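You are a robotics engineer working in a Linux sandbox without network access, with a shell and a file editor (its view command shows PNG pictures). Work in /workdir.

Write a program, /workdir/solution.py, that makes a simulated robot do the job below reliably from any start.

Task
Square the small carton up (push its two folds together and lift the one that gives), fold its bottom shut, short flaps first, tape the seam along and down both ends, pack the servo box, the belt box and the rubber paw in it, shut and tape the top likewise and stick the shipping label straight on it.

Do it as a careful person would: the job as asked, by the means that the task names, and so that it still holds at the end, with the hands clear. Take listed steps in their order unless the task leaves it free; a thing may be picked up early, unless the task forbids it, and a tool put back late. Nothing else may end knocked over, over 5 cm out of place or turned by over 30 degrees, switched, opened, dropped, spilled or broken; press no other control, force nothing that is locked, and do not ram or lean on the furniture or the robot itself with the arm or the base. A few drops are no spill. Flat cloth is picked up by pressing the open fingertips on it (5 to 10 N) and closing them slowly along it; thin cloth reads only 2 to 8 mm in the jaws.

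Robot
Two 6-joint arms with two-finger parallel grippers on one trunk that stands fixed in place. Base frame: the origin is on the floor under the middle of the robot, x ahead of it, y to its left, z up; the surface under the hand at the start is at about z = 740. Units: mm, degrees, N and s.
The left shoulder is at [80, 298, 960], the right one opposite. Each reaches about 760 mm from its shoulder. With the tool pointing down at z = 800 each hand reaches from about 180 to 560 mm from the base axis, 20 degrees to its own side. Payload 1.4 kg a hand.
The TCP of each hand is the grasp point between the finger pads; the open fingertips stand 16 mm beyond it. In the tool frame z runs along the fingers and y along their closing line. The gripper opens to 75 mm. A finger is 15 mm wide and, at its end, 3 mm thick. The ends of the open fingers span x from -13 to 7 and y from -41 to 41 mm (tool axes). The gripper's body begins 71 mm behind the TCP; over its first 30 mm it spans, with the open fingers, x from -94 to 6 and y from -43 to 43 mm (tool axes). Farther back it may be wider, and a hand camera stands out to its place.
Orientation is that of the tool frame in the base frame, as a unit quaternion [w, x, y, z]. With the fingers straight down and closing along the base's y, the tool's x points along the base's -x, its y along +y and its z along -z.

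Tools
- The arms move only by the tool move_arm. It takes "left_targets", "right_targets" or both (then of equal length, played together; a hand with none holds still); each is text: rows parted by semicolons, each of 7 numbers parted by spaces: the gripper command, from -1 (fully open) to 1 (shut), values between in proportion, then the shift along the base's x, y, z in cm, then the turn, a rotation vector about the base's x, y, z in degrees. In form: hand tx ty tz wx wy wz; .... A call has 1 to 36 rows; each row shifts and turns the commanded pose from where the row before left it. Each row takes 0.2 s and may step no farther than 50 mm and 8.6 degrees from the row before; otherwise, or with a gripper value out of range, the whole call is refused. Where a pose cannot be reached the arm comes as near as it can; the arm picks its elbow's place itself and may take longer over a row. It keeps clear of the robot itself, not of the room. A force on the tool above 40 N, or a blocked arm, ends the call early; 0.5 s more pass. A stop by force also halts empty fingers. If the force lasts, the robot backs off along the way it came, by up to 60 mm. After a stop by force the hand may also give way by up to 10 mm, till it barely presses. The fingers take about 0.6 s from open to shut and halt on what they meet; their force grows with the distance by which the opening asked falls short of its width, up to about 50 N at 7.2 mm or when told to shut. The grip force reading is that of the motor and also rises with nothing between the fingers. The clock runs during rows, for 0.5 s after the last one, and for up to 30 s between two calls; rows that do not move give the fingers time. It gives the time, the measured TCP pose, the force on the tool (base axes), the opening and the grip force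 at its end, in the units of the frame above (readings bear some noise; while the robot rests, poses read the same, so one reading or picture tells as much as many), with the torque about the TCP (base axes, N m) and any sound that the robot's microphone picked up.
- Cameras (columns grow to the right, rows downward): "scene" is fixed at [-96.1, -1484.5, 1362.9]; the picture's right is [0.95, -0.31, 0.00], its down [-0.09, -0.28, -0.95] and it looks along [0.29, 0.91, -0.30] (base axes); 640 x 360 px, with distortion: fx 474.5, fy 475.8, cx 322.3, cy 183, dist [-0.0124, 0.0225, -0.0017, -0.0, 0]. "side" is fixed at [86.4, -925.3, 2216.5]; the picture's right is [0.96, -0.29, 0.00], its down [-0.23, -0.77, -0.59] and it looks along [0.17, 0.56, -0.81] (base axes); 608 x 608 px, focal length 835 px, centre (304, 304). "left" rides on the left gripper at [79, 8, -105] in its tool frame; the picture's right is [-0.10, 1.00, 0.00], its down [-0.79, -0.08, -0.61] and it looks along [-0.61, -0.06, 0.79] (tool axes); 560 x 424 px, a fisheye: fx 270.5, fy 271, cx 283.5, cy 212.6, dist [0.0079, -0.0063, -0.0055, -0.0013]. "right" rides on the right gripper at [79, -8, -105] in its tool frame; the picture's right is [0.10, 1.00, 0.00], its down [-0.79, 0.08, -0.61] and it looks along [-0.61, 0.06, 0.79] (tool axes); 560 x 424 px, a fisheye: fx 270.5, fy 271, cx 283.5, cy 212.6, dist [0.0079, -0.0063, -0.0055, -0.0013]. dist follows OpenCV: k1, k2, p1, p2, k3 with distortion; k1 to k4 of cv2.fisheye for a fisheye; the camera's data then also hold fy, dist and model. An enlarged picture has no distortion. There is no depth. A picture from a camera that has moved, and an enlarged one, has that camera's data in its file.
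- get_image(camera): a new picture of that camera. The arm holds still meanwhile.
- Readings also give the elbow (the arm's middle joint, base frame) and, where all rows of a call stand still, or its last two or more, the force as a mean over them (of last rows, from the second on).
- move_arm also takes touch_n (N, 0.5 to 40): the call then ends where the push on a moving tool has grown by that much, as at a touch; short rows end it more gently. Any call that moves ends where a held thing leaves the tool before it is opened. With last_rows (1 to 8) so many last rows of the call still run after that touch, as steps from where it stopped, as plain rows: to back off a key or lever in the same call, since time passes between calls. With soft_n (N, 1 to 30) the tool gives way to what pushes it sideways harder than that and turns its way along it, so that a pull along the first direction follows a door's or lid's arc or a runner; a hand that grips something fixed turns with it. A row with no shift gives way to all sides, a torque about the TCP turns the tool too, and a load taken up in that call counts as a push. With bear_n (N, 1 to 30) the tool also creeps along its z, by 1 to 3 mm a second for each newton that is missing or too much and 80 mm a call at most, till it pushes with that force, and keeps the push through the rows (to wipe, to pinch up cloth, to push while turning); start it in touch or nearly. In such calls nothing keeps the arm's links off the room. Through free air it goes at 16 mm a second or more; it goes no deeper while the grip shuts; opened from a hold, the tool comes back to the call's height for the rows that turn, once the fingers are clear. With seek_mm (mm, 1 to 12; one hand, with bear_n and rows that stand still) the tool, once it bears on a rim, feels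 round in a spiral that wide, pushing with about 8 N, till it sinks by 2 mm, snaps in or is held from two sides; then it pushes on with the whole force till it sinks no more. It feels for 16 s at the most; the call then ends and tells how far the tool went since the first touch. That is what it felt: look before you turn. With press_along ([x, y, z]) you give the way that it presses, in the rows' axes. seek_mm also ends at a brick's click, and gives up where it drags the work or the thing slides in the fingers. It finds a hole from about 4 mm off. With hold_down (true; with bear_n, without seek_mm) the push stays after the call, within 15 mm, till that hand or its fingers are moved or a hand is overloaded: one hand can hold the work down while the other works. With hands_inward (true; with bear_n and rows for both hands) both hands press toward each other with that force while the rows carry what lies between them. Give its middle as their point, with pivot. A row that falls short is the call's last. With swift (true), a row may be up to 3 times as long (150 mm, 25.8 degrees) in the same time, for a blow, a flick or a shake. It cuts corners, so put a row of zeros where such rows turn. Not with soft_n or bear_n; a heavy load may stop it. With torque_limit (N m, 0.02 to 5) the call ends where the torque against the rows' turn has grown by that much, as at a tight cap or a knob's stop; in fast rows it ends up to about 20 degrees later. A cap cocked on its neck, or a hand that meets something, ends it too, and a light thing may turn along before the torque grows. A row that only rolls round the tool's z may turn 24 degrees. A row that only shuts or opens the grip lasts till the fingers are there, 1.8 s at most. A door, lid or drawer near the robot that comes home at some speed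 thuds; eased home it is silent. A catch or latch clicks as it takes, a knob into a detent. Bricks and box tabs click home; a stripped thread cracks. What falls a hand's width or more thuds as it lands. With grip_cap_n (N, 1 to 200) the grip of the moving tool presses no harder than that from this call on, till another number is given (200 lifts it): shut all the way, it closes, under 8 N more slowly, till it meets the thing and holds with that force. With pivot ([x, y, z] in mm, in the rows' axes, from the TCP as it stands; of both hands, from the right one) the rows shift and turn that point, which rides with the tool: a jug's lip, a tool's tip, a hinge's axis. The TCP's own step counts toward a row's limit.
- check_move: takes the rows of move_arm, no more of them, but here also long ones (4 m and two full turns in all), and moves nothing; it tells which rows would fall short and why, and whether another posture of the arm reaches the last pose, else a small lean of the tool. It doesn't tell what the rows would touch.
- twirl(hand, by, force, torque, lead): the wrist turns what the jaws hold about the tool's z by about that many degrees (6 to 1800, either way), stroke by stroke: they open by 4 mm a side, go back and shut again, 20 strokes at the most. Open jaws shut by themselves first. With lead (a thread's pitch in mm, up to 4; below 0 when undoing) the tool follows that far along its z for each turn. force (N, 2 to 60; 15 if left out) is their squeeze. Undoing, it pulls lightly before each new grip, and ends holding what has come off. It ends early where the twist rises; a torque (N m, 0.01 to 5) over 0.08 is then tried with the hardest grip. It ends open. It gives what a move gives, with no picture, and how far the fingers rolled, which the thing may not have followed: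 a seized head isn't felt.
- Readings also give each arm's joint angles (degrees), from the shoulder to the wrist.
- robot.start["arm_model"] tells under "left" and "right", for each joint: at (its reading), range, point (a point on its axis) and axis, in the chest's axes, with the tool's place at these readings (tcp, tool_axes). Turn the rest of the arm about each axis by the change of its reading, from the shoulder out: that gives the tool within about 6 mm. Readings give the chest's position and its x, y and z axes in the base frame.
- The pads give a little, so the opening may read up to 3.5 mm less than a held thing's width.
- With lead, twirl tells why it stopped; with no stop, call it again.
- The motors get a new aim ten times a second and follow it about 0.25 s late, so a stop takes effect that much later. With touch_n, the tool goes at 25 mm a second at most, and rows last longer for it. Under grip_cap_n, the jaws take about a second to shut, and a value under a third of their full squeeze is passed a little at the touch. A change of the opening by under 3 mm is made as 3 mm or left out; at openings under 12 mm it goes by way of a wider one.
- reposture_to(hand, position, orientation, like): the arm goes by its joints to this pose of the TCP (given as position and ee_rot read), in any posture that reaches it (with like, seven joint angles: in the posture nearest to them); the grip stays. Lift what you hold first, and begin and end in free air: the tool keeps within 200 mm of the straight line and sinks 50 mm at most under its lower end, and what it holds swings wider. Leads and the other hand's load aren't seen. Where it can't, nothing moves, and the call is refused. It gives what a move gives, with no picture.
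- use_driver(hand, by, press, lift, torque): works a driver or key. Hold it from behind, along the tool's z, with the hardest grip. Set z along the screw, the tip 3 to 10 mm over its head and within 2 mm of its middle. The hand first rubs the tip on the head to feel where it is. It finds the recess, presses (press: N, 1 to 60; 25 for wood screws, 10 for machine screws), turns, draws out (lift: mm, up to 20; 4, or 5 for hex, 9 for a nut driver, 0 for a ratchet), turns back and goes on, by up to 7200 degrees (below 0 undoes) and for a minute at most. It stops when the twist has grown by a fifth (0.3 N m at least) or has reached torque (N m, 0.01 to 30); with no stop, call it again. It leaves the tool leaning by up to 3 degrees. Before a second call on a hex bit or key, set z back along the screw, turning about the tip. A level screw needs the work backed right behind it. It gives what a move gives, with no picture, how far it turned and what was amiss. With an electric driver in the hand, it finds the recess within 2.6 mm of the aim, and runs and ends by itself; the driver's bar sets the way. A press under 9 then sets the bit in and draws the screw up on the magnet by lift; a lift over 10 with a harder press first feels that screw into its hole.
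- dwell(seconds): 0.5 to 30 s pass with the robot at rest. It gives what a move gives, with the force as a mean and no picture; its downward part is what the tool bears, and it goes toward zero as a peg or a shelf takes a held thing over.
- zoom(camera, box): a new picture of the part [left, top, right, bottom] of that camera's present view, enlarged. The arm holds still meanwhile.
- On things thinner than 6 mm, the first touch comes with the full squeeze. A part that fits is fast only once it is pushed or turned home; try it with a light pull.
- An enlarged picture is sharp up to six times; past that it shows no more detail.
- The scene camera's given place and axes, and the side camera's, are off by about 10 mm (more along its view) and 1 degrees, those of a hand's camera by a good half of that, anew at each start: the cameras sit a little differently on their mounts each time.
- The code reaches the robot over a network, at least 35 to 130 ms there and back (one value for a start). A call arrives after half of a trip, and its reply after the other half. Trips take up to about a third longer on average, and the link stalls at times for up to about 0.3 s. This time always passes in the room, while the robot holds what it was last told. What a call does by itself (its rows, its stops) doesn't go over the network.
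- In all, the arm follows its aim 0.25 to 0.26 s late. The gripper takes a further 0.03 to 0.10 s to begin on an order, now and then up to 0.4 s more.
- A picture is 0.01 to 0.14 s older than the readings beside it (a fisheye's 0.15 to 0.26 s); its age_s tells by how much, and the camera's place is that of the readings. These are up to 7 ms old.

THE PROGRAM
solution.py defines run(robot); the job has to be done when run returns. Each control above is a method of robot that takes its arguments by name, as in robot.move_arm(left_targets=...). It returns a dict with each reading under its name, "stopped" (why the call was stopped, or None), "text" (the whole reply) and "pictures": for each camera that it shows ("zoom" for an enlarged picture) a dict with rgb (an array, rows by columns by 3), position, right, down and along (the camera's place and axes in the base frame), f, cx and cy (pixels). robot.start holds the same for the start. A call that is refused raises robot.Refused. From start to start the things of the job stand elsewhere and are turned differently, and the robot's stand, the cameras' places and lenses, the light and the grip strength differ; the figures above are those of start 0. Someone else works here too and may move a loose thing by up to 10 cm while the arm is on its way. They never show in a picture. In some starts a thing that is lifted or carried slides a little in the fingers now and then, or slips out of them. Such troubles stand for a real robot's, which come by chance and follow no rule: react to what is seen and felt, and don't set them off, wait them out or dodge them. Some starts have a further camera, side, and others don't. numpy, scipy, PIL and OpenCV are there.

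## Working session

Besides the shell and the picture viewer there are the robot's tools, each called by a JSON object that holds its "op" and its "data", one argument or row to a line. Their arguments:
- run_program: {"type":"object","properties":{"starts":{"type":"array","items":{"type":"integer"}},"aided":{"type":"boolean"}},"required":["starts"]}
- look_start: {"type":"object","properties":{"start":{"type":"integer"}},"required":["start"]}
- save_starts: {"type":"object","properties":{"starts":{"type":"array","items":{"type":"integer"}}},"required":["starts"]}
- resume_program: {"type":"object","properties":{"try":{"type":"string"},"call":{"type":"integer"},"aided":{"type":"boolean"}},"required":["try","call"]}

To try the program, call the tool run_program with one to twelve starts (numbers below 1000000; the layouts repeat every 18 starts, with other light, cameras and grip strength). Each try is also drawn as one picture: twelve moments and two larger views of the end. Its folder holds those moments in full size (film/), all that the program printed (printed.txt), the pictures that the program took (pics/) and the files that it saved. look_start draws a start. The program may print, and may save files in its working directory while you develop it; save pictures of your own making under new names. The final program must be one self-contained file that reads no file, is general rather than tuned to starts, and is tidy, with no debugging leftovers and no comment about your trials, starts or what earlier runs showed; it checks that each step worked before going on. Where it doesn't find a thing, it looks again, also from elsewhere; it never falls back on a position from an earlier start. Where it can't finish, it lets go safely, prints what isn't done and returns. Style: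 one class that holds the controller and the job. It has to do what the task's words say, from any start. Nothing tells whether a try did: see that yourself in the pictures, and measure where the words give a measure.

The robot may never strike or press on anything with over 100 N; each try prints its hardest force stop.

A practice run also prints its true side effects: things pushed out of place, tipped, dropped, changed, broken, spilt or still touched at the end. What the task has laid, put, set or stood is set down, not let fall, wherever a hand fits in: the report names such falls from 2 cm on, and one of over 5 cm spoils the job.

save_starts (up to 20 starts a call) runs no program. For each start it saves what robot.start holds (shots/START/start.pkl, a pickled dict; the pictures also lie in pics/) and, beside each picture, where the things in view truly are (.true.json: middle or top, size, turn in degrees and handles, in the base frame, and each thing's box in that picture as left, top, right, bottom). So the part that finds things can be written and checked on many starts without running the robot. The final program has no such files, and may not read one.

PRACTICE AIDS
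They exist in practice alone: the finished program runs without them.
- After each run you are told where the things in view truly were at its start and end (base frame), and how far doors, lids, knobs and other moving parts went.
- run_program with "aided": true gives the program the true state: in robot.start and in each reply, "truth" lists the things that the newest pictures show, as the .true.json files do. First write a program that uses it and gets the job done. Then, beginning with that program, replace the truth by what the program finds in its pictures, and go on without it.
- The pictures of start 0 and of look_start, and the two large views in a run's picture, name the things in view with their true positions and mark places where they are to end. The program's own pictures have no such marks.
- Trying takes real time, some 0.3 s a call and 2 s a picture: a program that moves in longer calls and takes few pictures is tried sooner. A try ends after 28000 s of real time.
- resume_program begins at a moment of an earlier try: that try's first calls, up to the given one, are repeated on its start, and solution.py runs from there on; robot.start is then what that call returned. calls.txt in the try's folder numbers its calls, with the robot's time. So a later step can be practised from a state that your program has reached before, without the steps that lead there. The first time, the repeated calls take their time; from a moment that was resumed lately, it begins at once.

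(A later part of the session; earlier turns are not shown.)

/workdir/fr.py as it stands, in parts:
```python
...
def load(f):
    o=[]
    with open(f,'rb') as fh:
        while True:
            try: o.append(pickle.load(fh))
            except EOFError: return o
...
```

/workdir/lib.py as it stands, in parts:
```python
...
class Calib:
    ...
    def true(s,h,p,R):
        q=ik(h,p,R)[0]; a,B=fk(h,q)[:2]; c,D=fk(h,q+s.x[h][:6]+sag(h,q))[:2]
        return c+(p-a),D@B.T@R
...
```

```bash
cd /workdir; sed -n 270,310p lib.py; for f in e_square.py e_stand.py e_fold.py e_turn.py e_pack.py e_label1.py e_label2.py; do echo "#### $f"; cat $f; done
```

```text
        return [[(i,F[i][0][k]) for i,k in t] for t in T.values() if len({i for i,k in t})==len(t)]
    def solve(s,cams,T=None,table=True):
        T=T or s.tracks(cams); n=len(cams); hs=('left','right')
        ci=np.array([i for t in T for i,_ in t]); pi=np.array([k for k,t in enumerate(T) for _ in t]); UV=np.array([uv for t in T for _,uv in t])
        B=np.zeros((len(UV),3))
        for i,c in enumerate(cams): B[ci==i]=c.bearing(UV[ci==i])
        prior=1/np.r_[[1.5]*6,[4,4,6],[0.35]*3]**2; slack=1/np.r_[[0.6]*3,[np.radians(0.09)]*3]**2; m=len(T); noise=0.4
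        for it,scale in enumerate([15]*3+[6]*3+[2.5]*3+[1.0]*9):
            R=np.array([c.R for c in cams]); p=np.array([c.p for c in cams])
            if it%3==0 and it<12:
                d=np.einsum('nij,nj->ni',R[ci],B); Q=np.eye(3)-d[:,:,None]*d[:,None,:]
                A=np.zeros((m,3,3)); b=np.zeros((m,3)); np.add.at(A,pi,Q); np.add.at(b,pi,np.einsum('nij,nj->ni',Q,p[ci]))
                X=np.linalg.solve(A+1e-9*np.eye(3),b[...,None])[...,0]
                dist=np.linalg.norm(X[pi]-p[ci],axis=1); good=np.ones(m,bool)
                good[pi[(((X[pi]-p[ci])*d).sum(1)<0.95*dist)|(dist<120)|(dist>4000)]]=False
            dv=X[pi]-p[ci]; Y=np.einsum('ni,nij->nj',dv,R[ci]); r=cams[0].pix(Y)-cams[0].pix(B)
            Jy=np.stack([(cams[0].pix(Y+e*1e-3)-cams[0].pix(Y))/1e-3 for e in np.eye(3)],2)
            JX=np.einsum('nak,njk->naj',Jy,R[ci]); Jc=np.concatenate([-JX,np.cross(JX,dv[:,None,:])],2)
            w=good[pi]/(1+(r**2).sum(1)/scale**2)/max(noise,scale/3)**2
            U=np.zeros((n,6,6)); gc=np.zeros((n,6)); H=np.zeros((m,3,3)); gx=np.zeros((m,3))
            np.add.at(U,ci,np.einsum('n,nai,naj->nij',w,Jc,Jc)); np.add.at(gc,ci,np.einsum('n,nai,na->ni',w,Jc,r))
            np.add.at(H,pi,np.einsum('n,nai,naj->nij',w,JX,JX)); np.add.at(gx,pi,np.einsum('n,nai,na->ni',w,JX,r))
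            H=H*(1+1e-4*np.eye(3))+1e-7*np.eye(3)
            if table and it>=12:
                if it==12:
                    sure=good&(np.linalg.inv(H)[:,2,2]<1.5**2); lv=np.arange(728,752,0.25)
                    near=np.exp(-0.5*((X[sure,2][:,None]-lv)/1.5)**2).sum(0); level=lv[near.argmax()]; flat=sure&(np.abs(X[:,2]-level)<3); s.level=level,flat.sum()
                H[flat,2,2]+=0.25; gx[flat,2]+=0.25*(X[flat,2]-740)
            Hi=np.linalg.inv(H); W=np.zeros((n,6,m,3)); W[ci,:,pi,:]=np.einsum('n,nai,naj->nij',w,Jc,JX)
            WH=np.einsum('aikj,kjl->aikl',W,Hi).reshape(6*n,-1); W=W.reshape(6*n,-1)
            S=np.zeros((6*n+24,6*n+24)); g=np.zeros(6*n+24); S[:6*n,:6*n]=-WH@W.T; g[:6*n]=gc.ravel()-WH@gx.ravel()
            for i,c in enumerate(cams):
                S[6*i:6*i+6,6*i:6*i+6]+=U[i]; mp,mR=s.campose(c.h,*c.raw); _,Rt,P,A=fk(c.h,ik(c.h,*c.raw[:2])[0]); k=6*n+12*hs.index(c.h)
                J=np.zeros((6,6*n+24)); J[:,6*i:6*i+6]=np.eye(6)
                J[:,k:k+6]=-np.radians(np.vstack([np.cross(A,mp-P).T,A.T])); J[:3,k+6:k+9]=-Rt; J[3:,k+9:k+12]=-np.radians(Rt)
                S+=J.T@(slack[:,None]*J); g+=J.T@(slack*np.r_[c.p-mp,np.radians(rv(c.R@mR.T))])
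            S[6*n:,6*n:]+=np.diag(np.tile(prior,2)); g[6*n:]+=np.tile(prior,2)*np.r_[s.x['left'],s.x['right']]
            dc=-np.linalg.solve(S,g); X=X-np.einsum('kij,kj->ki',Hi,gx+(W.T@dc[:6*n]).reshape(-1,3))
            for i,c in enumerate(cams): c.p=c.p+dc[6*i:6*i+3]; c.R=Rot.from_rotvec(dc[6*i+3:6*i+6]).as_matrix()@c.R
            for k,h in enumerate(hs): s.x[h]=s.x[h]+dc[6*n+12*k:6*n+12*k+12]
        e=np.hypot(*r.T); s.X=X; s.sure=good&(Hi[:,2,2]<2); s.cov=np.linalg.inv(S)[6*n:,6*n:]
#### e_square.py
def run(robot):
    d=Dev(robot)
    t=d.truth['small carton']; C=Frame((t['centre'][0]-2,t['centre'][1],740),t['yaw'])
    S=Cam(robot.start['pictures']['scene'])
    def look(n,at,w=80):
        u=S.proj(at)[0]; d.zoom('scene',[u[0]-w,u[1]-w*0.56,u[0]+w,u[1]+w*0.56],n); d.angles(n); tips()
    def tips(): print('   tips',L.at(),R.at(),'F',L.F(),R.F())
    l=frame(C.d(0,sind(28),-cosd(28)),C.d(-1,0,0)); r=frame(C.d(-sind(30),0,-cosd(30)),C.d(0,-1,0))
    L=Tool(d,'left',C,l,(0,0,16),1); R=Tool(d,'right',C,r,lowfinger(r),-1)
    R.go(275,-100,150)
    d.path(L=[L.wp(10,-145,100),L.wp(10,-145,20)],R=[R.wp(275,-100,100),R.wp(275,-100,20)])
    d.path(L=[L.wp(10,-145,0,(0,0,-4))],R=[R.wp(275,-100,0,(0,0,-4))],v=10); at=C.p(70,-50,80); z=L.at()[2]
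    L.go(10,-145,z+8); R.go(275,-100,0)
    L.servo((10,-145,z+6),(10,-112,z+5),7)
    L.go(10,-112,z+3,F=(0,1,-8),v=4)
    def arc(a,b,f=4):
        W=[]
        for th in np.linspace(a,b,int(abs(b-a)/4)+2):
            W.append(R.wp(108+150*cosd(th),-95,150*sind(th)-3,(-f*max(0,1-th/60)-0.5*sind(th),0,cosd(th))))
        d.path(R=W,v=12)
    d.path(R=[R.wp(258,-100,2,(-4,0,0))],v=4); arc(2,11); look('a0',at)
    if d.truth['left wall']['now']<5: return
    arc(11,40); look('a2',at); arc(40,10,2); look('a3',at)
    arc(10,90); look('a4',at); arc(90,40,0); look('a5',at)
    arc(40,115,2); look('a6',at); arc(115,70,0); look('a7',at); d.wait(10); look('a8',at)
#### e_stand.py
def run(robot):
    d=Dev(robot)
    t=d.truth['small carton']; C=Frame((t['centre'][0]-2,t['centre'][1],740),t['yaw'])
    def look(n,w=120):
        d.zoom('scene',[330-w,165-w*0.56,330+w,165+w*0.56],n); d.angles(n); d.brief(('right',))
    l=d.pose('left')[1]; r=d.pose('right')[1]
    d.path(L=[(tipto(C.p(10,-112,45),l),l),(tipto(C.p(10,-135,70),l),l),(tipto(C.p(-30,-155,235),l),l)],R=[(C.p(60,-45,230),r),(C.p(150,-45,230),r),(V(330,-380,930),DOWN)],v=25); d.sync('left'); d.sync('right')
    def pusher(F,x,z):
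        R=frame(F.d(sind(35),0,-cosd(35)),F.d(0,-1,0)); return tipto(F.p(x,-95,z),R),R,1
    W=[pusher(C,-135,200),pusher(C,-130,60),pusher(C,-128,14),pusher(C,-116,14)]; d.path(L=W); W=[]; F=C; yaw=t['yaw']
    for k in range(8):
        F=Frame(F.p(np.radians(4)*88**2/95,0,0),yaw:=yaw+4); W.append(pusher(F,-116,14))
    d.path(L=W,v=12); d.path(L=[pusher(F,-140,25),pusher(F,-160,200),(V(330,200,950),DOWN)]); print('plan',F.o,yaw); look('p')
    e=32; pp=V(111,-104,-5)
    def pose(c,phi,th,back=0,up=0):
        B=Rz(phi)@Rx(-th); c=V(c[0],c[1],740+121*sind(th)+78.5*cosd(th)+up); R=B@frame(V(0,cosd(e),-sind(e)),V(0,-1,0))
        return c+B@pp-back*R[:,2],R
    t=d.truth['small carton']; c=V(t['centre'][0]-2,t['centre'][1]); phi=t['yaw']
    if phi<-80: c=F.o[:2]; phi=yaw
    pp[0]+=70*cosd(max(60,d.truth['left wall']['now']))
    p,R=pose(c,phi,0,45)
    d.path(R=[(p+V(0,0,100),R,0),(p,R,0)]); d.settle('right',p,R,1)
    off=d.cmd['right'][0]-p
    def go(*W,**kw): d.path(R=[(w[0]+off,w[1]) for w in W],**kw)
    go(pose(c,phi,0),v=12,w=5); d.grip('right',1,tag='grip'); look('a0')
    go(pose(c,phi-5,15,0,8),v=10,w=4); look('a1')
    go(pose((400,-80),-85,45,0,20),v=10,w=4); look('a2')
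    go(pose((380,-80),-110,70,0,20),v=10,w=4); look('a3')
    go(pose((380,-80),-135,90,0,20),v=10,w=4); look('a4')
    d.wait(1); f0=np.array(d.last['right_mean force']); print(d.last['right_moment'])
    go(pose((380,-80),-135,90),v=5); look('a6'); d.wait(1); print(f0,d.last['right_mean force'])
#### e_fold.py
def run(robot):
    d=Dev(robot); look=Eye(d); lk=lambda n: look(n,V(415,-60,900),110)
    def hold(B,up=0):
        R=B.R@frame(V(0,sind(35),-cosd(35)),V(0,-1,0)); return B.p(-111,-25,226+up),R,None
    B=Frame((385,0,740),-90); d.path(L=[hold(B,12)],v=15,w=4)
    B1=Frame((400,-70,740),-50); d.path(L=[hold(B1,12),hold(B1,0)],v=15,w=4); d.grip('left',-0.3); d.path(L=[within("left",hold(B1,50)[0],hold(B1,50)[1],(0,0,0))]); lk('a0')
    B1=Frame((420,-55,740),-40)
    B=mid(d,B1); print(B.o); fold(d,B,False,[-22,0,15,30,45,60,75,90,105,120,135,150,162,172],None,'s',back=(150,130,110,85,60),hold=2); lk('sx')
    B=mid(d,B1)
    fold(d,B,True,[-22,0,15,30,45,60,75,85],None,'l',back=(65,45),hold=3); lk('lx')
#### e_turn.py
def run(robot):
    d=Dev(robot); look=Eye(d); lk=lambda n: look(n,V(415,-60,850),110); B=mid(d,Frame((406,-68,740),-42)); G=Frame((400,-502,740),8); g=Gun(d,x=-42)
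    G1=Frame(G.p(*g.GP)-Rz(18)@g.GP,18)
    d.jpath(R=[g.wp(G1.p(*RO+V(0,0,130)),G1.R)],v=30,w=5); d.path(R=[g.wp(G1.p(*RO+V(0,0,25)),G1.R)],v=15); g.learn(0.8); d.path(R=[g.wp(G1.p(*RO+V(0,0,4)),G1.R),g.wp(G1.p(*RO),G1.R,w=0)],v=5)
    d.grip('right',-1); d.by('right',V(-30,0,120)); lk('a0')
    tipover(d,B,lk)
    d.jpath(L=[(V(330,250,950),DOWN)])
    t=d.truth['small carton']; c=V(t['centre'][0]-2,t['centre'][1])
    if not d.last['text']: c=B.p(0,77-150+125,0)[:2]; t={'yaw':-42,'centre':[0,0,892]}
    if abs(t['centre'][2]-892)<6: standup(d,c,t['yaw'],52,Frame((410,-60,740),-44),lk)
#### e_pack.py
def run(robot):
    d=Dev(robot); look=Eye(d); lk=lambda n: look(n,V(400,-70,880),90,'side'); B=mid2(d,Frame((402,-80,740),-133))
    p,R=d.cmd['right']; d.go('right',p-50*R[:,2],v=15); d.jpath(R=[(V(330,-420,930),DOWN)])
    pack(d,B,'belt box',3,34,-15,12,19,40,lk); B=mid2(d,B)
    pack(d,B,'servo box',22,-26,-15,0,0,44,lk); B=mid2(d,B)
    pack(d,B,'rubber paw',-38,-26,20,0,0,44,lk); B=mid2(d,B)
    d.jpath(L=[(V(330,250,950),DOWN)])
    def pose(c,phi,up=0):
        F=Frame((*c[:2],740),phi); R=F.R@frame(V(0,sind(15),-cosd(15)),V(0,-1,0)); return F.p(111,-22,158+up),R
    phi=np.degrees(np.arctan2(B.R[1,0],B.R[0,0])); print(B.o,phi)
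    d.jpath(R=[(*pose(B.o,phi,50),0.2)]); d.settle('right',*pose(B.o,phi,50),1); d.by('right',V(0,0,-50),v=15); d.settle('right',*pose(B.o,phi),1); d.grip('right',1,tag='grip'); e=d.cmd['right'][0]-pose(B.o,phi)[0]
    W=V(415,-62); d.path(R=[(w[0]+e,w[1]) for w in (pose(B.o,phi,4),pose(W,-88,4),pose(W,-38,4),pose(W,-38))],v=12,w=4,tag='yaw'); d.grip('right',0.2); d.by('right',V(0,0,45)); lk('y')
    B=mid2(d,Frame((*W,740),-40)); print(B.o); ls=lambda n: look(n,V(415,-60,830),100)
    fold(d,B,False,[-22,0,15,30,45,60,75,90,105,120,135,150,162,172],ls,'s',zh=98,back=(150,130,110,85,60),hold=2); ls('sx')
    B=mid2(d,B)
    fold(d,B,True,[-22,0,15,30,45,60,75,85],None,'l',zh=98,back=(65,45),hold=3); ls('lx')
#### e_label1.py
def run(robot):
    d=Dev(robot); look=Eye(d); B=mid2(d,Frame((407,-68,740),-41))
    d.jpath(R=[(*view('right',V(470,-230,1000),V(700,-200,800)),1)],L=[(*view('left',V(300,60,930),B.p(-113,0,70)),-1)]); d.pic('right','a0'); d.pic('left','a1')
    t=d.truth['shipping label']; F=Frame((t['centre'][0]-2,t['centre'][1],740),t['yaw']+90)
    def hand(F,x,y,z,th): R=F.R@frame(V(cosd(th),0,-sind(th)),V(0,1,0)); return tipto(F.p(x,y,z),R),R
    d.jpath(L=[(*hand(F,-110,0,170,35),0.2),hand(F,-85,0,75,30)]); d.settle('left',*hand(F,-85,0,75,30),2); d.pic('left','a2')
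    d.by('left',F.d(42,0,0),v=10); d.settle('left',*hand(F,-43,0,75,30),1); d.pic('left','a3'); look('a4',F.p(-30,0,75),35,say=False)
    d.grip('left',1,tag='grip'); d.pic('left','a5'); say=lambda: print(d.truth['shipping label'],d.last.get('heard'))
    d.by('left',F.d(-10,0,15),v=5,tag='up'); look('a6',F.p(-30,0,75),35,say=False); say()
    d.by('left',F.d(-40,0,30),v=8,tag='up'); look('a7',F.p(-30,0,95),45,say=False); say()
    d.by('left',F.d(-40,0,50),v=15,tag='up'); look('a8',F.p(-60,0,135),45,say=False); say(); d.pic('left','a9')
    d.jpath(L=[hand(B,-50,0,200,30)],R=[(*view('right',B.p(80,-200,200),B.p(0,0,150)),1)],v=25); look('b0',B.p(0,0,170),60,say=False); say(); d.pic('left','b1'); d.pic('right','b2')
#### e_label2.py
def run(robot):
    d=Dev(robot); look=Eye(d); B=mid2(d,Frame((435,-27,740),-58)); H=102; y=-34
    def hand(x,z,th=30): R=B.R@frame(V(cosd(th),0,-sind(th)),V(0,1,0)); return B.p(x,y,H+z),R,0*Z
    def lk(n):
        look(n,B.p(0,y,H+10),42,say=False); t=d.truth['shipping label']; print(n,B.inv(np.array(t['centre'])-V(2,0,0)),t['yaw'],t['tilt'],t['foot_top_z'],d.last.get('heard'),d.last['left_wrist_force'])
    RR=best('right',B.p(0,y,H),B.d(-0.45,0.15,-1),B.d(0,1,0),B.d(-1,0,0)); print(RR[:,0]@B.R,B.R[:2,0])
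    d.path(R=[(V(450,-330,1000),d.cmd['right'][1])]); d.jpath(R=[(*within('right',B.p(90,y-20,H+70),RR),1)]); f=Follow(d,gain=0.7)
    for x,z in ((-17,95),(-17,80),(-17,70)): f.step({'left':hand(x,z)})
    lk('c0')
    for a in (36,28,18,10,4): f.step({'left':hand(57-99.5*cosd(a),99.5*sind(a),min(30,20+a/2))},v=8,gain=0.4); lk(f'c{40-a}')
    for x,z,N in ((15,25,0),(10,8,0),(10,0,6)): f.step({'right':(B.p(x,y,H+z),RR,-N*Z)},gain=0.4*(N==0))
    lk('d0'); d.grip('left',0.7); lk('d1'); d.by('left',B.d(-20,0,5),v=5); lk('d2'); d.by('left',B.d(-30,0,25),v=10); lk('d3'); d.by('left',B.d(-30,0,90))
    d.jpath(L=[(V(330,250,950),DOWN,-1)])
    for P in ((-52,0),(52,0),(52,26),(-52,26),(-52,-26),(52,-26)):
        f.step({'right':(B.p(P[0],y+P[1],H),RR,-6*Z)},gain=0,v=15); print(B.inv(d.tip('right')),d.last.get('heard'))
    f.step({'right':(B.p(60,y-40,H+60),RR,0*Z)},gain=0); lk('e0'); d.jpath(R=[(*view('right',B.p(30,-100,H+150),B.p(0,y,H)),-1)]); d.pic('right','e1'); d.angles()
```

```bash
cd /workdir; for f in geo.py dry.py mk.py mont.py m.sh; do echo "#### $f"; cat $f; done; ls runs | tr '\n' ' '; cat runs/021_start0/solution.py 2>/dev/null | tail -25; ls runs/021_start0
```

```text
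#### geo.py
"""offline geometry: spheres for arm/hand, boxes for things, ortho drawings"""
exec(open('/workdir/lib.py').read())
from scipy.spatial.distance import cdist
def hand_spheres(h,w):
    S=[]
    for z in np.linspace(14,-68,13):
        t=16-z; lo=np.interp(t,[0,16,87],[-4,-13,-94]); th=np.interp(t,[0,25,70,87],[3,7,20,20])
        for x in np.linspace(lo+th/2,7-th/2,max(2,int((7-lo)/9))):
            for sg in (1,-1): S.append((x,sg*(w/2+th/2),z,th/2))
    for x in np.linspace(-80,-8,6):
        for y in np.linspace(-30,30,4): S.append((x,y,-86,15))
    for z in (-110,-130): S.append((-44,0,z,32))
    cy=8 if h=='left' else -8
    for x in (0,20,40,60): S.append((x,cy*x/79,-112,9))
    S.append((84,cy,-112,17))
    return np.array(S,float)
def arm_spheres(h,p,R,w=75):
    q,m=ik(h,p,R); _,_,P,A=fk(h,q); S=hand_spheres(h,w); S=np.c_[p+S[:,:3]@R.T,S[:,3]]
    E=[]
    for a,b,r in ((P[1],P[2],38),(P[2],P[3],36),(P[3],P[4],40)):
        for t in np.linspace(0,1,max(2,int(np.linalg.norm(b-a)/25))): E.append([*(a+(b-a)*t),r])
    E.append([*(P[4]+45*A[4]*(-1 if h=='right' else 1)),35])
    return np.vstack([S,E]),m,q
BEAM=(V(60,0,821),np.eye(3),V(200,800,72))
def gap(A,B): return (cdist(A[:,:3],B[:,:3])-A[:,3:]-B[:,3]).min()
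def boxgap(S,c,R,size):
    d=np.abs((S[:,:3]-c)@R)-np.array(size)/2
    return (np.linalg.norm(np.maximum(d,0),axis=1)+np.minimum(d.max(1),0)-S[:,3]).min()
def gun_spheres(p,Q):
    """p = place of G origin (table level), Q = G axes"""
    S=[(x,-15,29,15) for x in np.linspace(-145,-30,9)]+[(142,-50,z,12) for z in (12,29,46)]+[(131,-28,z,5) for z in (8,29,50)]
    S+=[(35+34*cosd(a),11+34*sind(a),z,20) for a in range(0,360,30) for z in (22,38)]
    S+=[(x,-15-(x+10)*0.2,4,14) for x in np.linspace(-10,125,8)]
    S=np.array(S,float); return np.c_[p+S[:,:3]@Q.T,S[:,3]]
def draw(frames,name='/workdir/v/g.png',k=0.42):
    """frames: list of (spheres list, boxes list)"""
    out=[]
    for sph,boxes in frames:
        col=[]
        for ax,(u0,v0),(W,H) in (((1,0),(520,720),(1100,760)),((1,2),(520,1330),(1100,620))):
            im=np.full((int(H*k),int(W*k),3),255,np.uint8); px=lambda P:(int((u0-P[ax[0]])*k),int((v0-P[ax[1]])*k))
            if ax[1]==2: cv2.line(im,px(V(0,600,740)),px(V(0,-600,740)),(0,0,0))
            for c,R,size in boxes:
                C=[c+R@(V(i,j,l)*size/2) for i in(-1,1) for j in(-1,1) for l in(-1,1)]
                for a in range(8):
                    for b in (1,2,4):
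                        if not a&b: cv2.line(im,px(C[a]),px(C[a|b]),(30,110,170))
            for S,c in zip(sph,((200,60,0),(0,0,200),(0,150,0))):
                for s in S: cv2.circle(im,px(s),max(1,int(s[3]*k)),c,1)
            col.append(im)
        out.append(np.vstack(col))
    n=min(4,len(out)); out+=[out[0]*0+255]*(-len(out)%n)
    cv2.imwrite(name,np.vstack([np.hstack(out[i:i+n]) for i in range(0,len(out),n)]))
#### dry.py
"""dry run of solution.py on a mock robot (perfect tracking) to catch IK / syntax errors"""
import sys, os, pickle, json, glob, runpy, io, contextlib, numpy as np
from scipy.spatial.transform import Rotation as Rot
S=int(sys.argv[1]) if len(sys.argv)>1 and sys.argv[1].isdigit() else 0
FROM=[a for a in sys.argv if a.endswith('.pkl')]; TRACE=[]
class Mock:
    class Refused(Exception): pass
    def __init__(s):
        s.start=pickle.load(open(f'/workdir/shots/{S}/start.pkl','rb')); T={}
        for f in glob.glob(f'/workdir/shots/{S}/pics/*.true.json'):
            for t in json.load(open(f))['things']: T[t['name']]=t
        
        if FROM:
            o=pickle.load(open('/workdir/runs/'+FROM[0],'rb')); s.start.update(o['read']); T.update({t['name']:t for t in o['truth']})
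            f=pickle.load(open('/tmp/from.pk','rb'))
            for h,(p,R) in f['cmd'].items(): q=Rot.from_matrix(R).as_quat(); s.start[h+'_position']=list(p); s.start[h+'_ee_rot']=[q[3],*q[:3]]
        s.start['truth']=list(T.values()); s.r=dict(s.start); s.r['stopped']=None; s.t=0
    def out(s): s.r['time']=round(s.t,1); s.r['text']=''; return dict(s.r)
    def move_arm(s,**k):
        step={'left':[],'right':[]}
        for h in ('left','right'):
            if h+'_targets' not in k: continue
            rows=np.array([[float(x) for x in r.split()] for r in k[h+'_targets'].split(';')]); assert len(rows)<=36
            p=np.array(s.r[h+'_position'],float); q=s.r[h+'_ee_rot']; R=Rot.from_quat([*q[1:],q[0]]); m=3 if k.get('swift') else 1
            for r in rows:
                assert np.linalg.norm(r[1:4])<=5*m and np.linalg.norm(r[4:])<=8.6*m,r
                p=p+r[1:4]*10; R=Rot.from_rotvec(np.radians(r[4:]))*R; step[h].append((p,R.as_matrix(),(1-r[0])*37.5))
            q=R.as_quat(); s.r[h+'_position']=list(p); s.r[h+'_ee_rot']=[q[3],*q[:3]]; s.r[h+'_width']=(1-r[0])*37.5
        for i in range(len(rows)):
            TRACE.append((len({t[0] for t in TRACE})-(i>0),{h:step[h][i] if step[h] else (np.array(s.r[h+'_position'],float),Rot.from_quat([*s.r[h+'_ee_rot'][1:],s.r[h+'_ee_rot'][0]]).as_matrix(),s.r[h+'_width']) for h in step}))
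        s.t+=0.2*len(rows)+0.5; return s.out()
    def dwell(s,seconds): s.t+=seconds; o=s.out(); o['left_mean force']=o['right_mean force']=[0,0,0]; return o
    def get_image(s,camera): return dict(pictures={camera:s.start['pictures'][camera]},truth=s.start['truth'])
    def zoom(s,camera,box): return dict(pictures={'zoom':s.start['pictures'][camera]},truth=s.start['truth'])
os.makedirs('/tmp/dry',exist_ok=True); os.chdir('/tmp/dry'); m=Mock(); buf=io.StringIO()
try:
    with contextlib.redirect_stdout(buf): runpy.run_path('/workdir/solution.py',{'DRY':1})['run'](m)
    print('dry ok, t=%.0f'%m.t)
except Exception as e:
    import traceback; tb=traceback.extract_tb(e.__traceback__)
    print('DRY FAIL',repr(e)); [print('  ',f.lineno,f.line[:150]) for f in tb if f.filename.endswith('solution.py')]
if '-v' in sys.argv: print(buf.getvalue())
pickle.dump(TRACE,open('/tmp/dry/trace.pk','wb'))
if '-g' in sys.argv:
    exec(open('/workdir/geo.py').read()); res={}
    for c,T in TRACE:
        A={h:arm_spheres(h,*T[h]) for h in T}; r=(gap(A['left'][0],A['right'][0]),*[(A[h][0][:,2]-A[h][0][:,3]).min()-740 for h in T],*[A[h][1] for h in T],min(boxgap(A[h][0],*BEAM) for h in T))
        res[c]=np.minimum(res.get(c,r),r)
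    print('call: armgap lowL lowR marginL marginR beam'); print(' | '.join('%d: %d %d %d %d %d %d'%(c,*r) for c,r in res.items()))
#### mk.py
"""mk.py exp.py [RUN [call]] : solution.py = lib + exp; with RUN the commanded poses at that call are embedded"""
import sys,pickle,glob
pre='CMD0=None\n'
if len(sys.argv)>2:
    run=glob.glob(f'/workdir/runs/{sys.argv[2]}*')[0]; calls=[l.split() for l in open(run+'/calls.txt') if l[0].isdigit()]
    n=int(sys.argv[3]) if len(sys.argv)>3 else int(calls[-1][0]); t=[float(c[1]) for c in calls if int(c[0])==n][0]; L=[]
    with open(run+'/log.pkl','rb') as f:
        while True:
            try: L.append(pickle.load(f))
            except EOFError: break
    e=[x for x in L if x[2]['time']<=t+0.15][-1]; c=e[1]
    if e[2]['stopped']: print('note: stopped at that call')
    pre='CMD0=%r\n'%{h:(c[h][0].round(2).tolist(),c[h][1].round(5).tolist()) for h in c}
    pickle.dump(dict(read=e[2],cmd=c),open('/tmp/from.pk','wb')); print('resume',run[-10:],'call',n)
open('/workdir/solution.py','w').write(pre+open('/workdir/lib.py').read()+'\n'+open(sys.argv[1]).read())
#### mont.py
import sys, cv2, numpy as np
def mont(files, out, cols=3, w=None, labels=None):
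    ims=[]
    for i,f in enumerate(files):
        im=cv2.imread(f) if isinstance(f,str) else f.copy()
        if im is None: continue
        if w: im=cv2.resize(im,(w,int(im.shape[0]*w/im.shape[1])),interpolation=cv2.INTER_AREA if w<im.shape[1] else cv2.INTER_CUBIC)
        lab=labels[i] if labels else (f[-30:] if isinstance(f,str) else str(i))
        cv2.putText(im,lab,(4,14),0,0.45,(0,0,0),3);cv2.putText(im,lab,(4,14),0,0.45,(0,255,255),1)
        ims.append(im)
    H=max(i.shape[0] for i in ims);W=max(i.shape[1] for i in ims)
    rows=(len(ims)+cols-1)//cols
    o=np.zeros((rows*H,cols*W,3),np.uint8)
    for k,im in enumerate(ims):
        o[k//cols*H:k//cols*H+im.shape[0],k%cols*W:k%cols*W+im.shape[1]]=im
    cv2.imwrite(out,o)
if __name__=='__main__':
    mont(sys.argv[4:],sys.argv[1],int(sys.argv[2]),int(sys.argv[3]) or None)
#### m.sh
#!/bin/bash
# m.sh cols width glob...  : montage from the newest run
cd /workdir/runs/$(ls -t /workdir/runs | head -1); c=$1; w=$2; shift 2; python3 /workdir/mont.py /workdir/v/a.png $c $w $(eval ls $@)
002_start0 003_start0 004_start0 005_start0 006_start0 007_start0 008_start0 009_start0 010_start0 011_start0 012_start0 013_start0 014_start0 015_start0 016_start0 017_start0 018_start0 019_start0 020_start0 021_start0 022_start0 023_start0 024_start0 025_start0 026_start0 027_start0 028_start0 029_start0 030_start0 031_start0 032_start0 033_start0 034_start0 035_start0 036_start0 037_start0 038_start0 039_start0 040_start0 041_start0 042_start0 043_start0 044_start0 045_start0 046_start0 047_start0 048_start0 049_start0 050_start0 051_start0 052_start0 053_start0 054_start0 055_start0 056_start0         return (*loaded(s.h,P+s.C.d(*s.bias)-R@s.off,R,s.C.d(*F),P),s.g if g is None else g)
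    def go(s,*a,F=(0,0,0),R=None,g=None,**kw): return s.d.path(**{s.h[0].upper():[s.wp(*a,F,R,g)]},**kw)
    def at(s): p,R=s.d.pose(s.h); return s.C.inv(p+R@s.off)
    def F(s): return s.C.R.T@np.array(s.d.last[s.h+'_wrist_force'])
    def servo(s,a,b,n,axes=(0,0,1),gain=0.8,say=False):
        for k in range(n):
            s.go(*(np.array(a,float)+(np.array(b,float)-a)*(k+1)/n),v=10); e=s.aim-s.at(); s.bias+=gain*e*np.array(axes)
            if say: print('     ',s.at(),s.bias)
def lowfinger(R): return V(0,-np.sign(R[2,1])*39,16)

def run(robot):
    d=Dev(robot)
    t=d.truth['small carton']; C=Frame((t['centre'][0]-2,t['centre'][1],740),t['yaw'])
    def look(n,w=110):
        d.zoom('scene',[330-w,185-w*0.56,330+w,185+w*0.56],n); d.angles(n); print('    ',R.at(),R.F())
    r=frame(C.d(-sind(30),0,-cosd(30)),C.d(0,-1,0)); R=Tool(d,'right',C,r,lowfinger(r),-1)
    def P(th,dr=-12,dn=0): return R.wp(112+(150+dr)*cosd(th)+dn*sind(th),-40,(150+dr)*sind(th)+3-dn*cosd(th))
    def arc(a,b): d.path(R=[P(th) for th in np.linspace(a,b,int(abs(b-a)/5)+2)],v=15)
    def off(): p=R.at(); R.go(p[0]+10,p[1],max(p[2]+40,175),v=15)
    off(); look('a0'); d.wait(5); look('a1')
    for top in (125,140,155):
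        th=d.truth['left wall']['now']-8
        d.path(R=[R.wp(112+150*cosd(th),-40,178),P(th)]); arc(th,top); look(f'b{top}'); arc(top,top-25); off(); look(f'c{top}')
    d.wait(20); look('d')

a0.pkl
a0.png
a1.pkl
a1.png
b125.pkl
b125.png
b140.pkl
b140.png
b155.pkl
b155.png
c125.pkl
c125.png
c140.pkl
c140.png
c155.pkl
c155.png
calls.txt
d.pkl
d.png
film
film.png
log.pkl
pics
printed.txt
solution.py
```

```bash
cd /workdir; cat top.py; python3 - <<'E'
import json,glob,pickle
for s in (0,2):
    T={}
    for f in glob.glob(f'shots/{s}/pics/*.true.json'):
        for t in json.load(open(f))['things']: T[t['name']]=t
    print(s,glob.glob(f'shots/{s}/pics/*'))
    for k,t in T.items(): print('  ',{a:b for a,b in t.items() if a!='box'})
E
```

```text
exec(open('geo.py').read())
import glob
out=[];k=0.27
for S in range(18):
    st=pickle.load(open(f'shots/{S}/start.pkl','rb')); P=st['pictures']; c=Cam(P.get('side') or P['scene'])
    im=c.ortho((850,550,742),(0,-1/k,0),(-1/k,0,0),int(1300*k),int(750*k))[:,:,::-1].copy(); px=lambda p:(int((550-p[1])*k),int((850-p[0])*k))
    T={}
    for f in glob.glob(f'shots/{S}/pics/*.true.json'):
        for t in json.load(open(f))['things']: T[t['name']]=t
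    for n,t in T.items():
        if 'size' in t and 'centre' in t:
            a,b=t['size'][0]/2,t['size'][1]/2; box=(-110,260,-121,121) if n=='small carton' else (-a,a,-b,b); F=Frame(t['centre'],t['yaw'])
            cv2.polylines(im,[np.array([px(F.p(box[i],box[j],0)) for i,j in((0,2),(1,2),(1,3),(0,3))])],True,(255,0,255),1)
    cv2.rectangle(im,px((600,0)),px((300,-300)),(0,255,0),1); cv2.putText(im,str(S),(3,16),0,0.6,(0,255,255),2); out.append(im)
    f=lambda n:('%d,%d/%d'%(*T[n]['centre'][:2],T[n]['yaw']) if n in T else '-')
    print(S,'side' in P,*[f(n) for n in('small carton','order board','label feeder','red tape gun','carton leaflet')],[n for n in T if 'carton' not in n and n not in('order board','label feeder','red tape gun','servo box','belt box','rubber paw','shipping label')])
out+=[out[0]*0]*2
cv2.imwrite('v/a.png',np.vstack([np.hstack(out[i:i+4]) for i in range(0,20,4)]))
0 ['shots/0/pics/000_scene.png', 'shots/0/pics/000_left.json', 'shots/0/pics/000_left.png', 'shots/0/pics/000_side.true.json', 'shots/0/pics/000_scene.json', 'shots/0/pics/000_scene.true.json', 'shots/0/pics/000_right.true.json', 'shots/0/pics/000_right.png', 'shots/0/pics/000_left.true.json', 'shots/0/pics/000_side.json', 'shots/0/pics/000_right.json', 'shots/0/pics/000_side.png']
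   {'name': 'small carton', 'centre': [419.0, -71.0, 742.0], 'size': [220.0, 96.0, 4.0], 'yaw': -84.0, 'tilt': 0, 'foot_top_z': [740.0, 743.0]}
   {'name': 'servo box', 'centre': [389.0, 236.0, 764.0], 'size': [62.0, 44.0, 32.0], 'yaw': 114.0, 'tilt': 0, 'foot_top_z': [748.0, 780.0]}
   {'name': 'small carton inside', 'top': [377.0, -75.0, 818.0], 'size': [208.0, 138.0], 'yaw': -84.0}
   {'name': 'belt box', 'centre': [294.0, 255.0, 761.0], 'size': [90.0, 40.0, 26.0], 'yaw': 109.0, 'tilt': 0, 'foot_top_z': [748.0, 774.0]}
   {'name': 'rubber paw', 'centre': [350.0, 333.0, 764.0], 'size': [44.0, 44.0, 33.0], 'yaw': -69.0, 'tilt': 0, 'foot_top_z': [748.0, 781.0]}
   {'name': 'shipping label', 'centre': [541.0, 209.0, 815.0], 'size': [76.0, 114.0, 0.0], 'yaw': -98.0, 'tilt': 0, 'foot_top_z': [814.0, 816.0]}
   {'name': 'order board', 'centre': [335.0, 271.0, 744.0], 'size': [200.0, 160.0, 8.0], 'yaw': 111.0, 'tilt': 0, 'foot_top_z': [740.0, 748.0]}
   {'name': 'small carton left bottom flap', 'centre': [334.0, -45.0, 748.0], 'handles': [[307.0, -71.0, 749.0]], 'moves': 'turns', 'axis': [0.1, -0.99, 0.03], 'pivot': [372.0, -41.0, 748.0], 'now': 0.0, 'shut_open': [90.0, 0.0]}
   {'name': 'small carton front bottom flap', 'centre': [333.0, -80.0, 742.0], 'handles': [[300.0, -47.0, 742.0]], 'moves': 'turns', 'axis': [-0.1, 1.0, 0.0], 'pivot': [371.0, -76.0, 742.0], 'now': 0.0, 'shut_open': [90.0, 0.0]}
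   {'name': 'small carton left wall', 'centre': [416.0, -36.0, 748.0], 'moves': 'turns', 'axis': [-1.0, -0.1, 0.0], 'pivot': [423.0, -111.0, 749.0], 'now': 2.0, 'shut_open': [90.0, 0.0]}
   {'name': 'small carton back bottom flap', 'centre': [348.0, -229.0, 751.0], 'handles': [[322.0, -267.0, 751.0]], 'moves': 'turns', 'axis': [0.1, -1.0, 0.0], 'pivot': [386.0, -225.0, 751.0], 'now': 0.0, 'shut_open': [90.0, 0.0]}
   {'name': 'label feeder', 'centre': [567.0, 205.0, 777.0], 'size': [120.0, 118.0, 75.0], 'yaw': -98.0, 'tilt': 0, 'foot_top_z': [740.0, 815.0]}
   {'name': 'small carton right bottom flap', 'centre': [356.0, -264.0, 744.0], 'handles': [[324.0, -243.0, 744.0]], 'moves': 'turns', 'axis': [-0.1, 0.99, -0.03], 'pivot': [394.0, -260.0, 744.0], 'now': -0.0, 'shut_open': [90.0, 0.0]}
   {'name': 'small carton back wall', 'centre': [434.0, -221.0, 751.0], 'moves': 'turns', 'axis': [-1.0, -0.1, 0.0], 'pivot': [445.0, -330.0, 749.0], 'now': 178.0, 'shut_open': [90.0, 0.0]}
   {'name': 'small carton left top flap', 'centre': [498.0, -28.0, 748.0], 'handles': [[528.0, -25.0, 748.0]], 'moves': 'turns', 'axis': [-0.1, 0.99, -0.03], 'pivot': [460.0, -32.0, 748.0], 'now': 0.0, 'shut_open': [90.0, 0.0]}
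   {'name': 'small carton front top flap', 'centre': [505.0, -63.0, 742.0], 'handles': [[535.0, -60.0, 742.0]], 'moves': 'turns', 'axis': [0.1, -1.0, 0.0], 'pivot': [467.0, -67.0, 742.0], 'now': 0.0, 'shut_open': [90.0, 0.0]}
2 ['shots/2/pics/000_scene.png', 'shots/2/pics/000_left.json', 'shots/2/pics/000_left.png', 'shots/2/pics/000_side.true.json', 'shots/2/pics/000_scene.json', 'shots/2/pics/000_scene.true.json', 'shots/2/pics/000_right.true.json', 'shots/2/pics/000_right.png', 'shots/2/pics/000_left.true.json', 'shots/2/pics/000_side.json', 'shots/2/pics/000_right.json', 'shots/2/pics/000_side.png']
   {'name': 'small carton', 'centre': [511.0, -93.0, 742.0], 'size': [220.0, 96.0, 4.0], 'yaw': -179.0, 'tilt': 0, 'foot_top_z': [740.0, 743.0]}
   {'name': 'servo box', 'centre': [440.0, 171.0, 764.0], 'size': [62.0, 44.0, 32.0], 'yaw': 150.0, 'tilt': 0, 'foot_top_z': [748.0, 780.0]}
   {'name': 'small carton inside', 'top': [510.0, -51.0, 818.0], 'size': [208.0, 138.0], 'yaw': -179.0}
   {'name': 'belt box', 'centre': [352.0, 130.0, 761.0], 'size': [90.0, 40.0, 26.0], 'yaw': 145.0, 'tilt': 0, 'foot_top_z': [748.0, 774.0]}
   {'name': 'rubber paw', 'centre': [352.0, 226.0, 764.0], 'size': [44.0, 44.0, 33.0], 'yaw': -33.0, 'tilt': 0, 'foot_top_z': [748.0, 781.0]}
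   {'name': 'shipping label', 'centre': [552.0, 205.0, 815.0], 'size': [76.0, 114.0, 0.0], 'yaw': -90.0, 'tilt': 0, 'foot_top_z': [814.0, 816.0]}
   {'name': 'small carton back wall', 'centre': [361.0, -97.0, 751.0], 'moves': 'turns', 'axis': [-0.02, 1.0, 0.0], 'pivot': [251.0, -99.0, 749.0], 'now': 178.0, 'shut_open': [90.0, 0.0]}
   {'name': 'small carton right top flap', 'centre': [328.0, -180.0, 744.0], 'handles': [[329.0, -210.0, 744.0]], 'moves': 'turns', 'axis': [-1.0, -0.02, 0.03], 'pivot': [327.0, -142.0, 744.0], 'now': -0.0, 'shut_open': [90.0, 0.0]}
   {'name': 'small carton back top flap', 'centre': [363.0, -183.0, 751.0], 'handles': [[364.0, -213.0, 751.0]], 'moves': 'turns', 'axis': [1.0, 0.02, 0.0], 'pivot': [362.0, -145.0, 751.0], 'now': 0.0, 'shut_open': [90.0, 0.0]}
   {'name': 'small carton right bottom flap', 'centre': [324.0, -15.0, 744.0], 'handles': [[347.0, 15.0, 744.0]], 'moves': 'turns', 'axis': [1.0, 0.02, -0.03], 'pivot': [325.0, -53.0, 744.0], 'now': -0.0, 'shut_open': [90.0, 0.0]}
   {'name': 'small carton back bottom flap', 'centre': [359.0, -10.0, 751.0], 'handles': [[323.0, 18.0, 751.0]], 'moves': 'turns', 'axis': [-1.0, -0.02, 0.0], 'pivot': [360.0, -49.0, 751.0], 'now': 0.0, 'shut_open': [90.0, 0.0]}
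   {'name': 'small carton front top flap', 'centre': [513.0, -179.0, 742.0], 'handles': [[514.0, -209.0, 742.0]], 'moves': 'turns', 'axis': [-1.0, -0.02, 0.0], 'pivot': [512.0, -141.0, 742.0], 'now': 0.0, 'shut_open': [90.0, 0.0]}
   {'name': 'small carton front bottom flap', 'centre': [509.0, -7.0, 742.0], 'handles': [[544.0, 24.0, 742.0]], 'moves': 'turns', 'axis': [1.0, 0.02, 0.0], 'pivot': [510.0, -45.0, 742.0], 'now': 0.0, 'shut_open': [90.0, 0.0]}
   {'name': 'small carton left wall', 'centre': [546.0, -92.0, 748.0], 'moves': 'turns', 'axis': [-0.02, 1.0, 0.0], 'pivot': [471.0, -94.0, 749.0], 'now': 2.0, 'shut_open': [90.0, 0.0]}
   {'name': 'small carton left top flap', 'centre': [548.0, -175.0, 748.0], 'handles': [[549.0, -204.0, 748.0]], 'moves': 'turns', 'axis': [1.0, 0.02, -0.03], 'pivot': [547.0, -136.0, 748.0], 'now': 0.0, 'shut_open': [90.0, 0.0]}
   {'name': 'small carton left bottom flap', 'centre': [544.0, -10.0, 748.0], 'handles': [[519.0, 19.0, 749.0]], 'moves': 'turns', 'axis': [-1.0, -0.02, 0.03], 'pivot': [545.0, -48.0, 748.0], 'now': 0.0, 'shut_open': [90.0, 0.0]}
```

View /workdir/shots/0/pics/000_side.png

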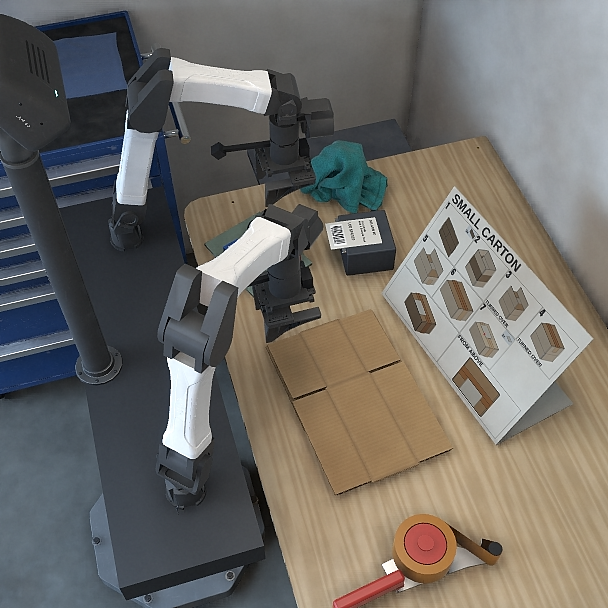

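```bash
cd /workdir; python3 top.py
```

```text
0 True 419,-71/-84 335,271/111 567,205/-98 - - []
1 True 496,-90/-97 373,183/77 582,227/-91 - - []
2 True 511,-93/-179 - - - - []
3 True 519,-22/-100 445,210/171 628,256/-90 - - []
4 True 509,44/-93 396,305/91 611,303/-91 - - []
5 True - 378,265/-90 - - - []
6 True 481,-59/-98 383,272/66 603,176/-95 - - []
7 True 489,-31/-83 431,261/-94 - - - []
8 True - 438,334/75 668,325/-92 - - []
9 True 492,29/-93 443,334/-9 660,328/-93 - - []
10 True 418,-88/-109 329,161/-176 - - - []
11 True - 372,187/95 - - - []
12 True - 459,270/-95 671,189/-92 - - []
13 True 450,-66/-80 381,245/75 582,226/-64 - - []
14 True 509,-70/-68 420,221/-86 593,205/-92 - - []
15 True 447,-85/-97 416,243/-89 - - - []
16 True 433,27/-89 343,358/4 533,310/-87 - - []
17 True 496,32/-106 413,367/84 - - - []
```

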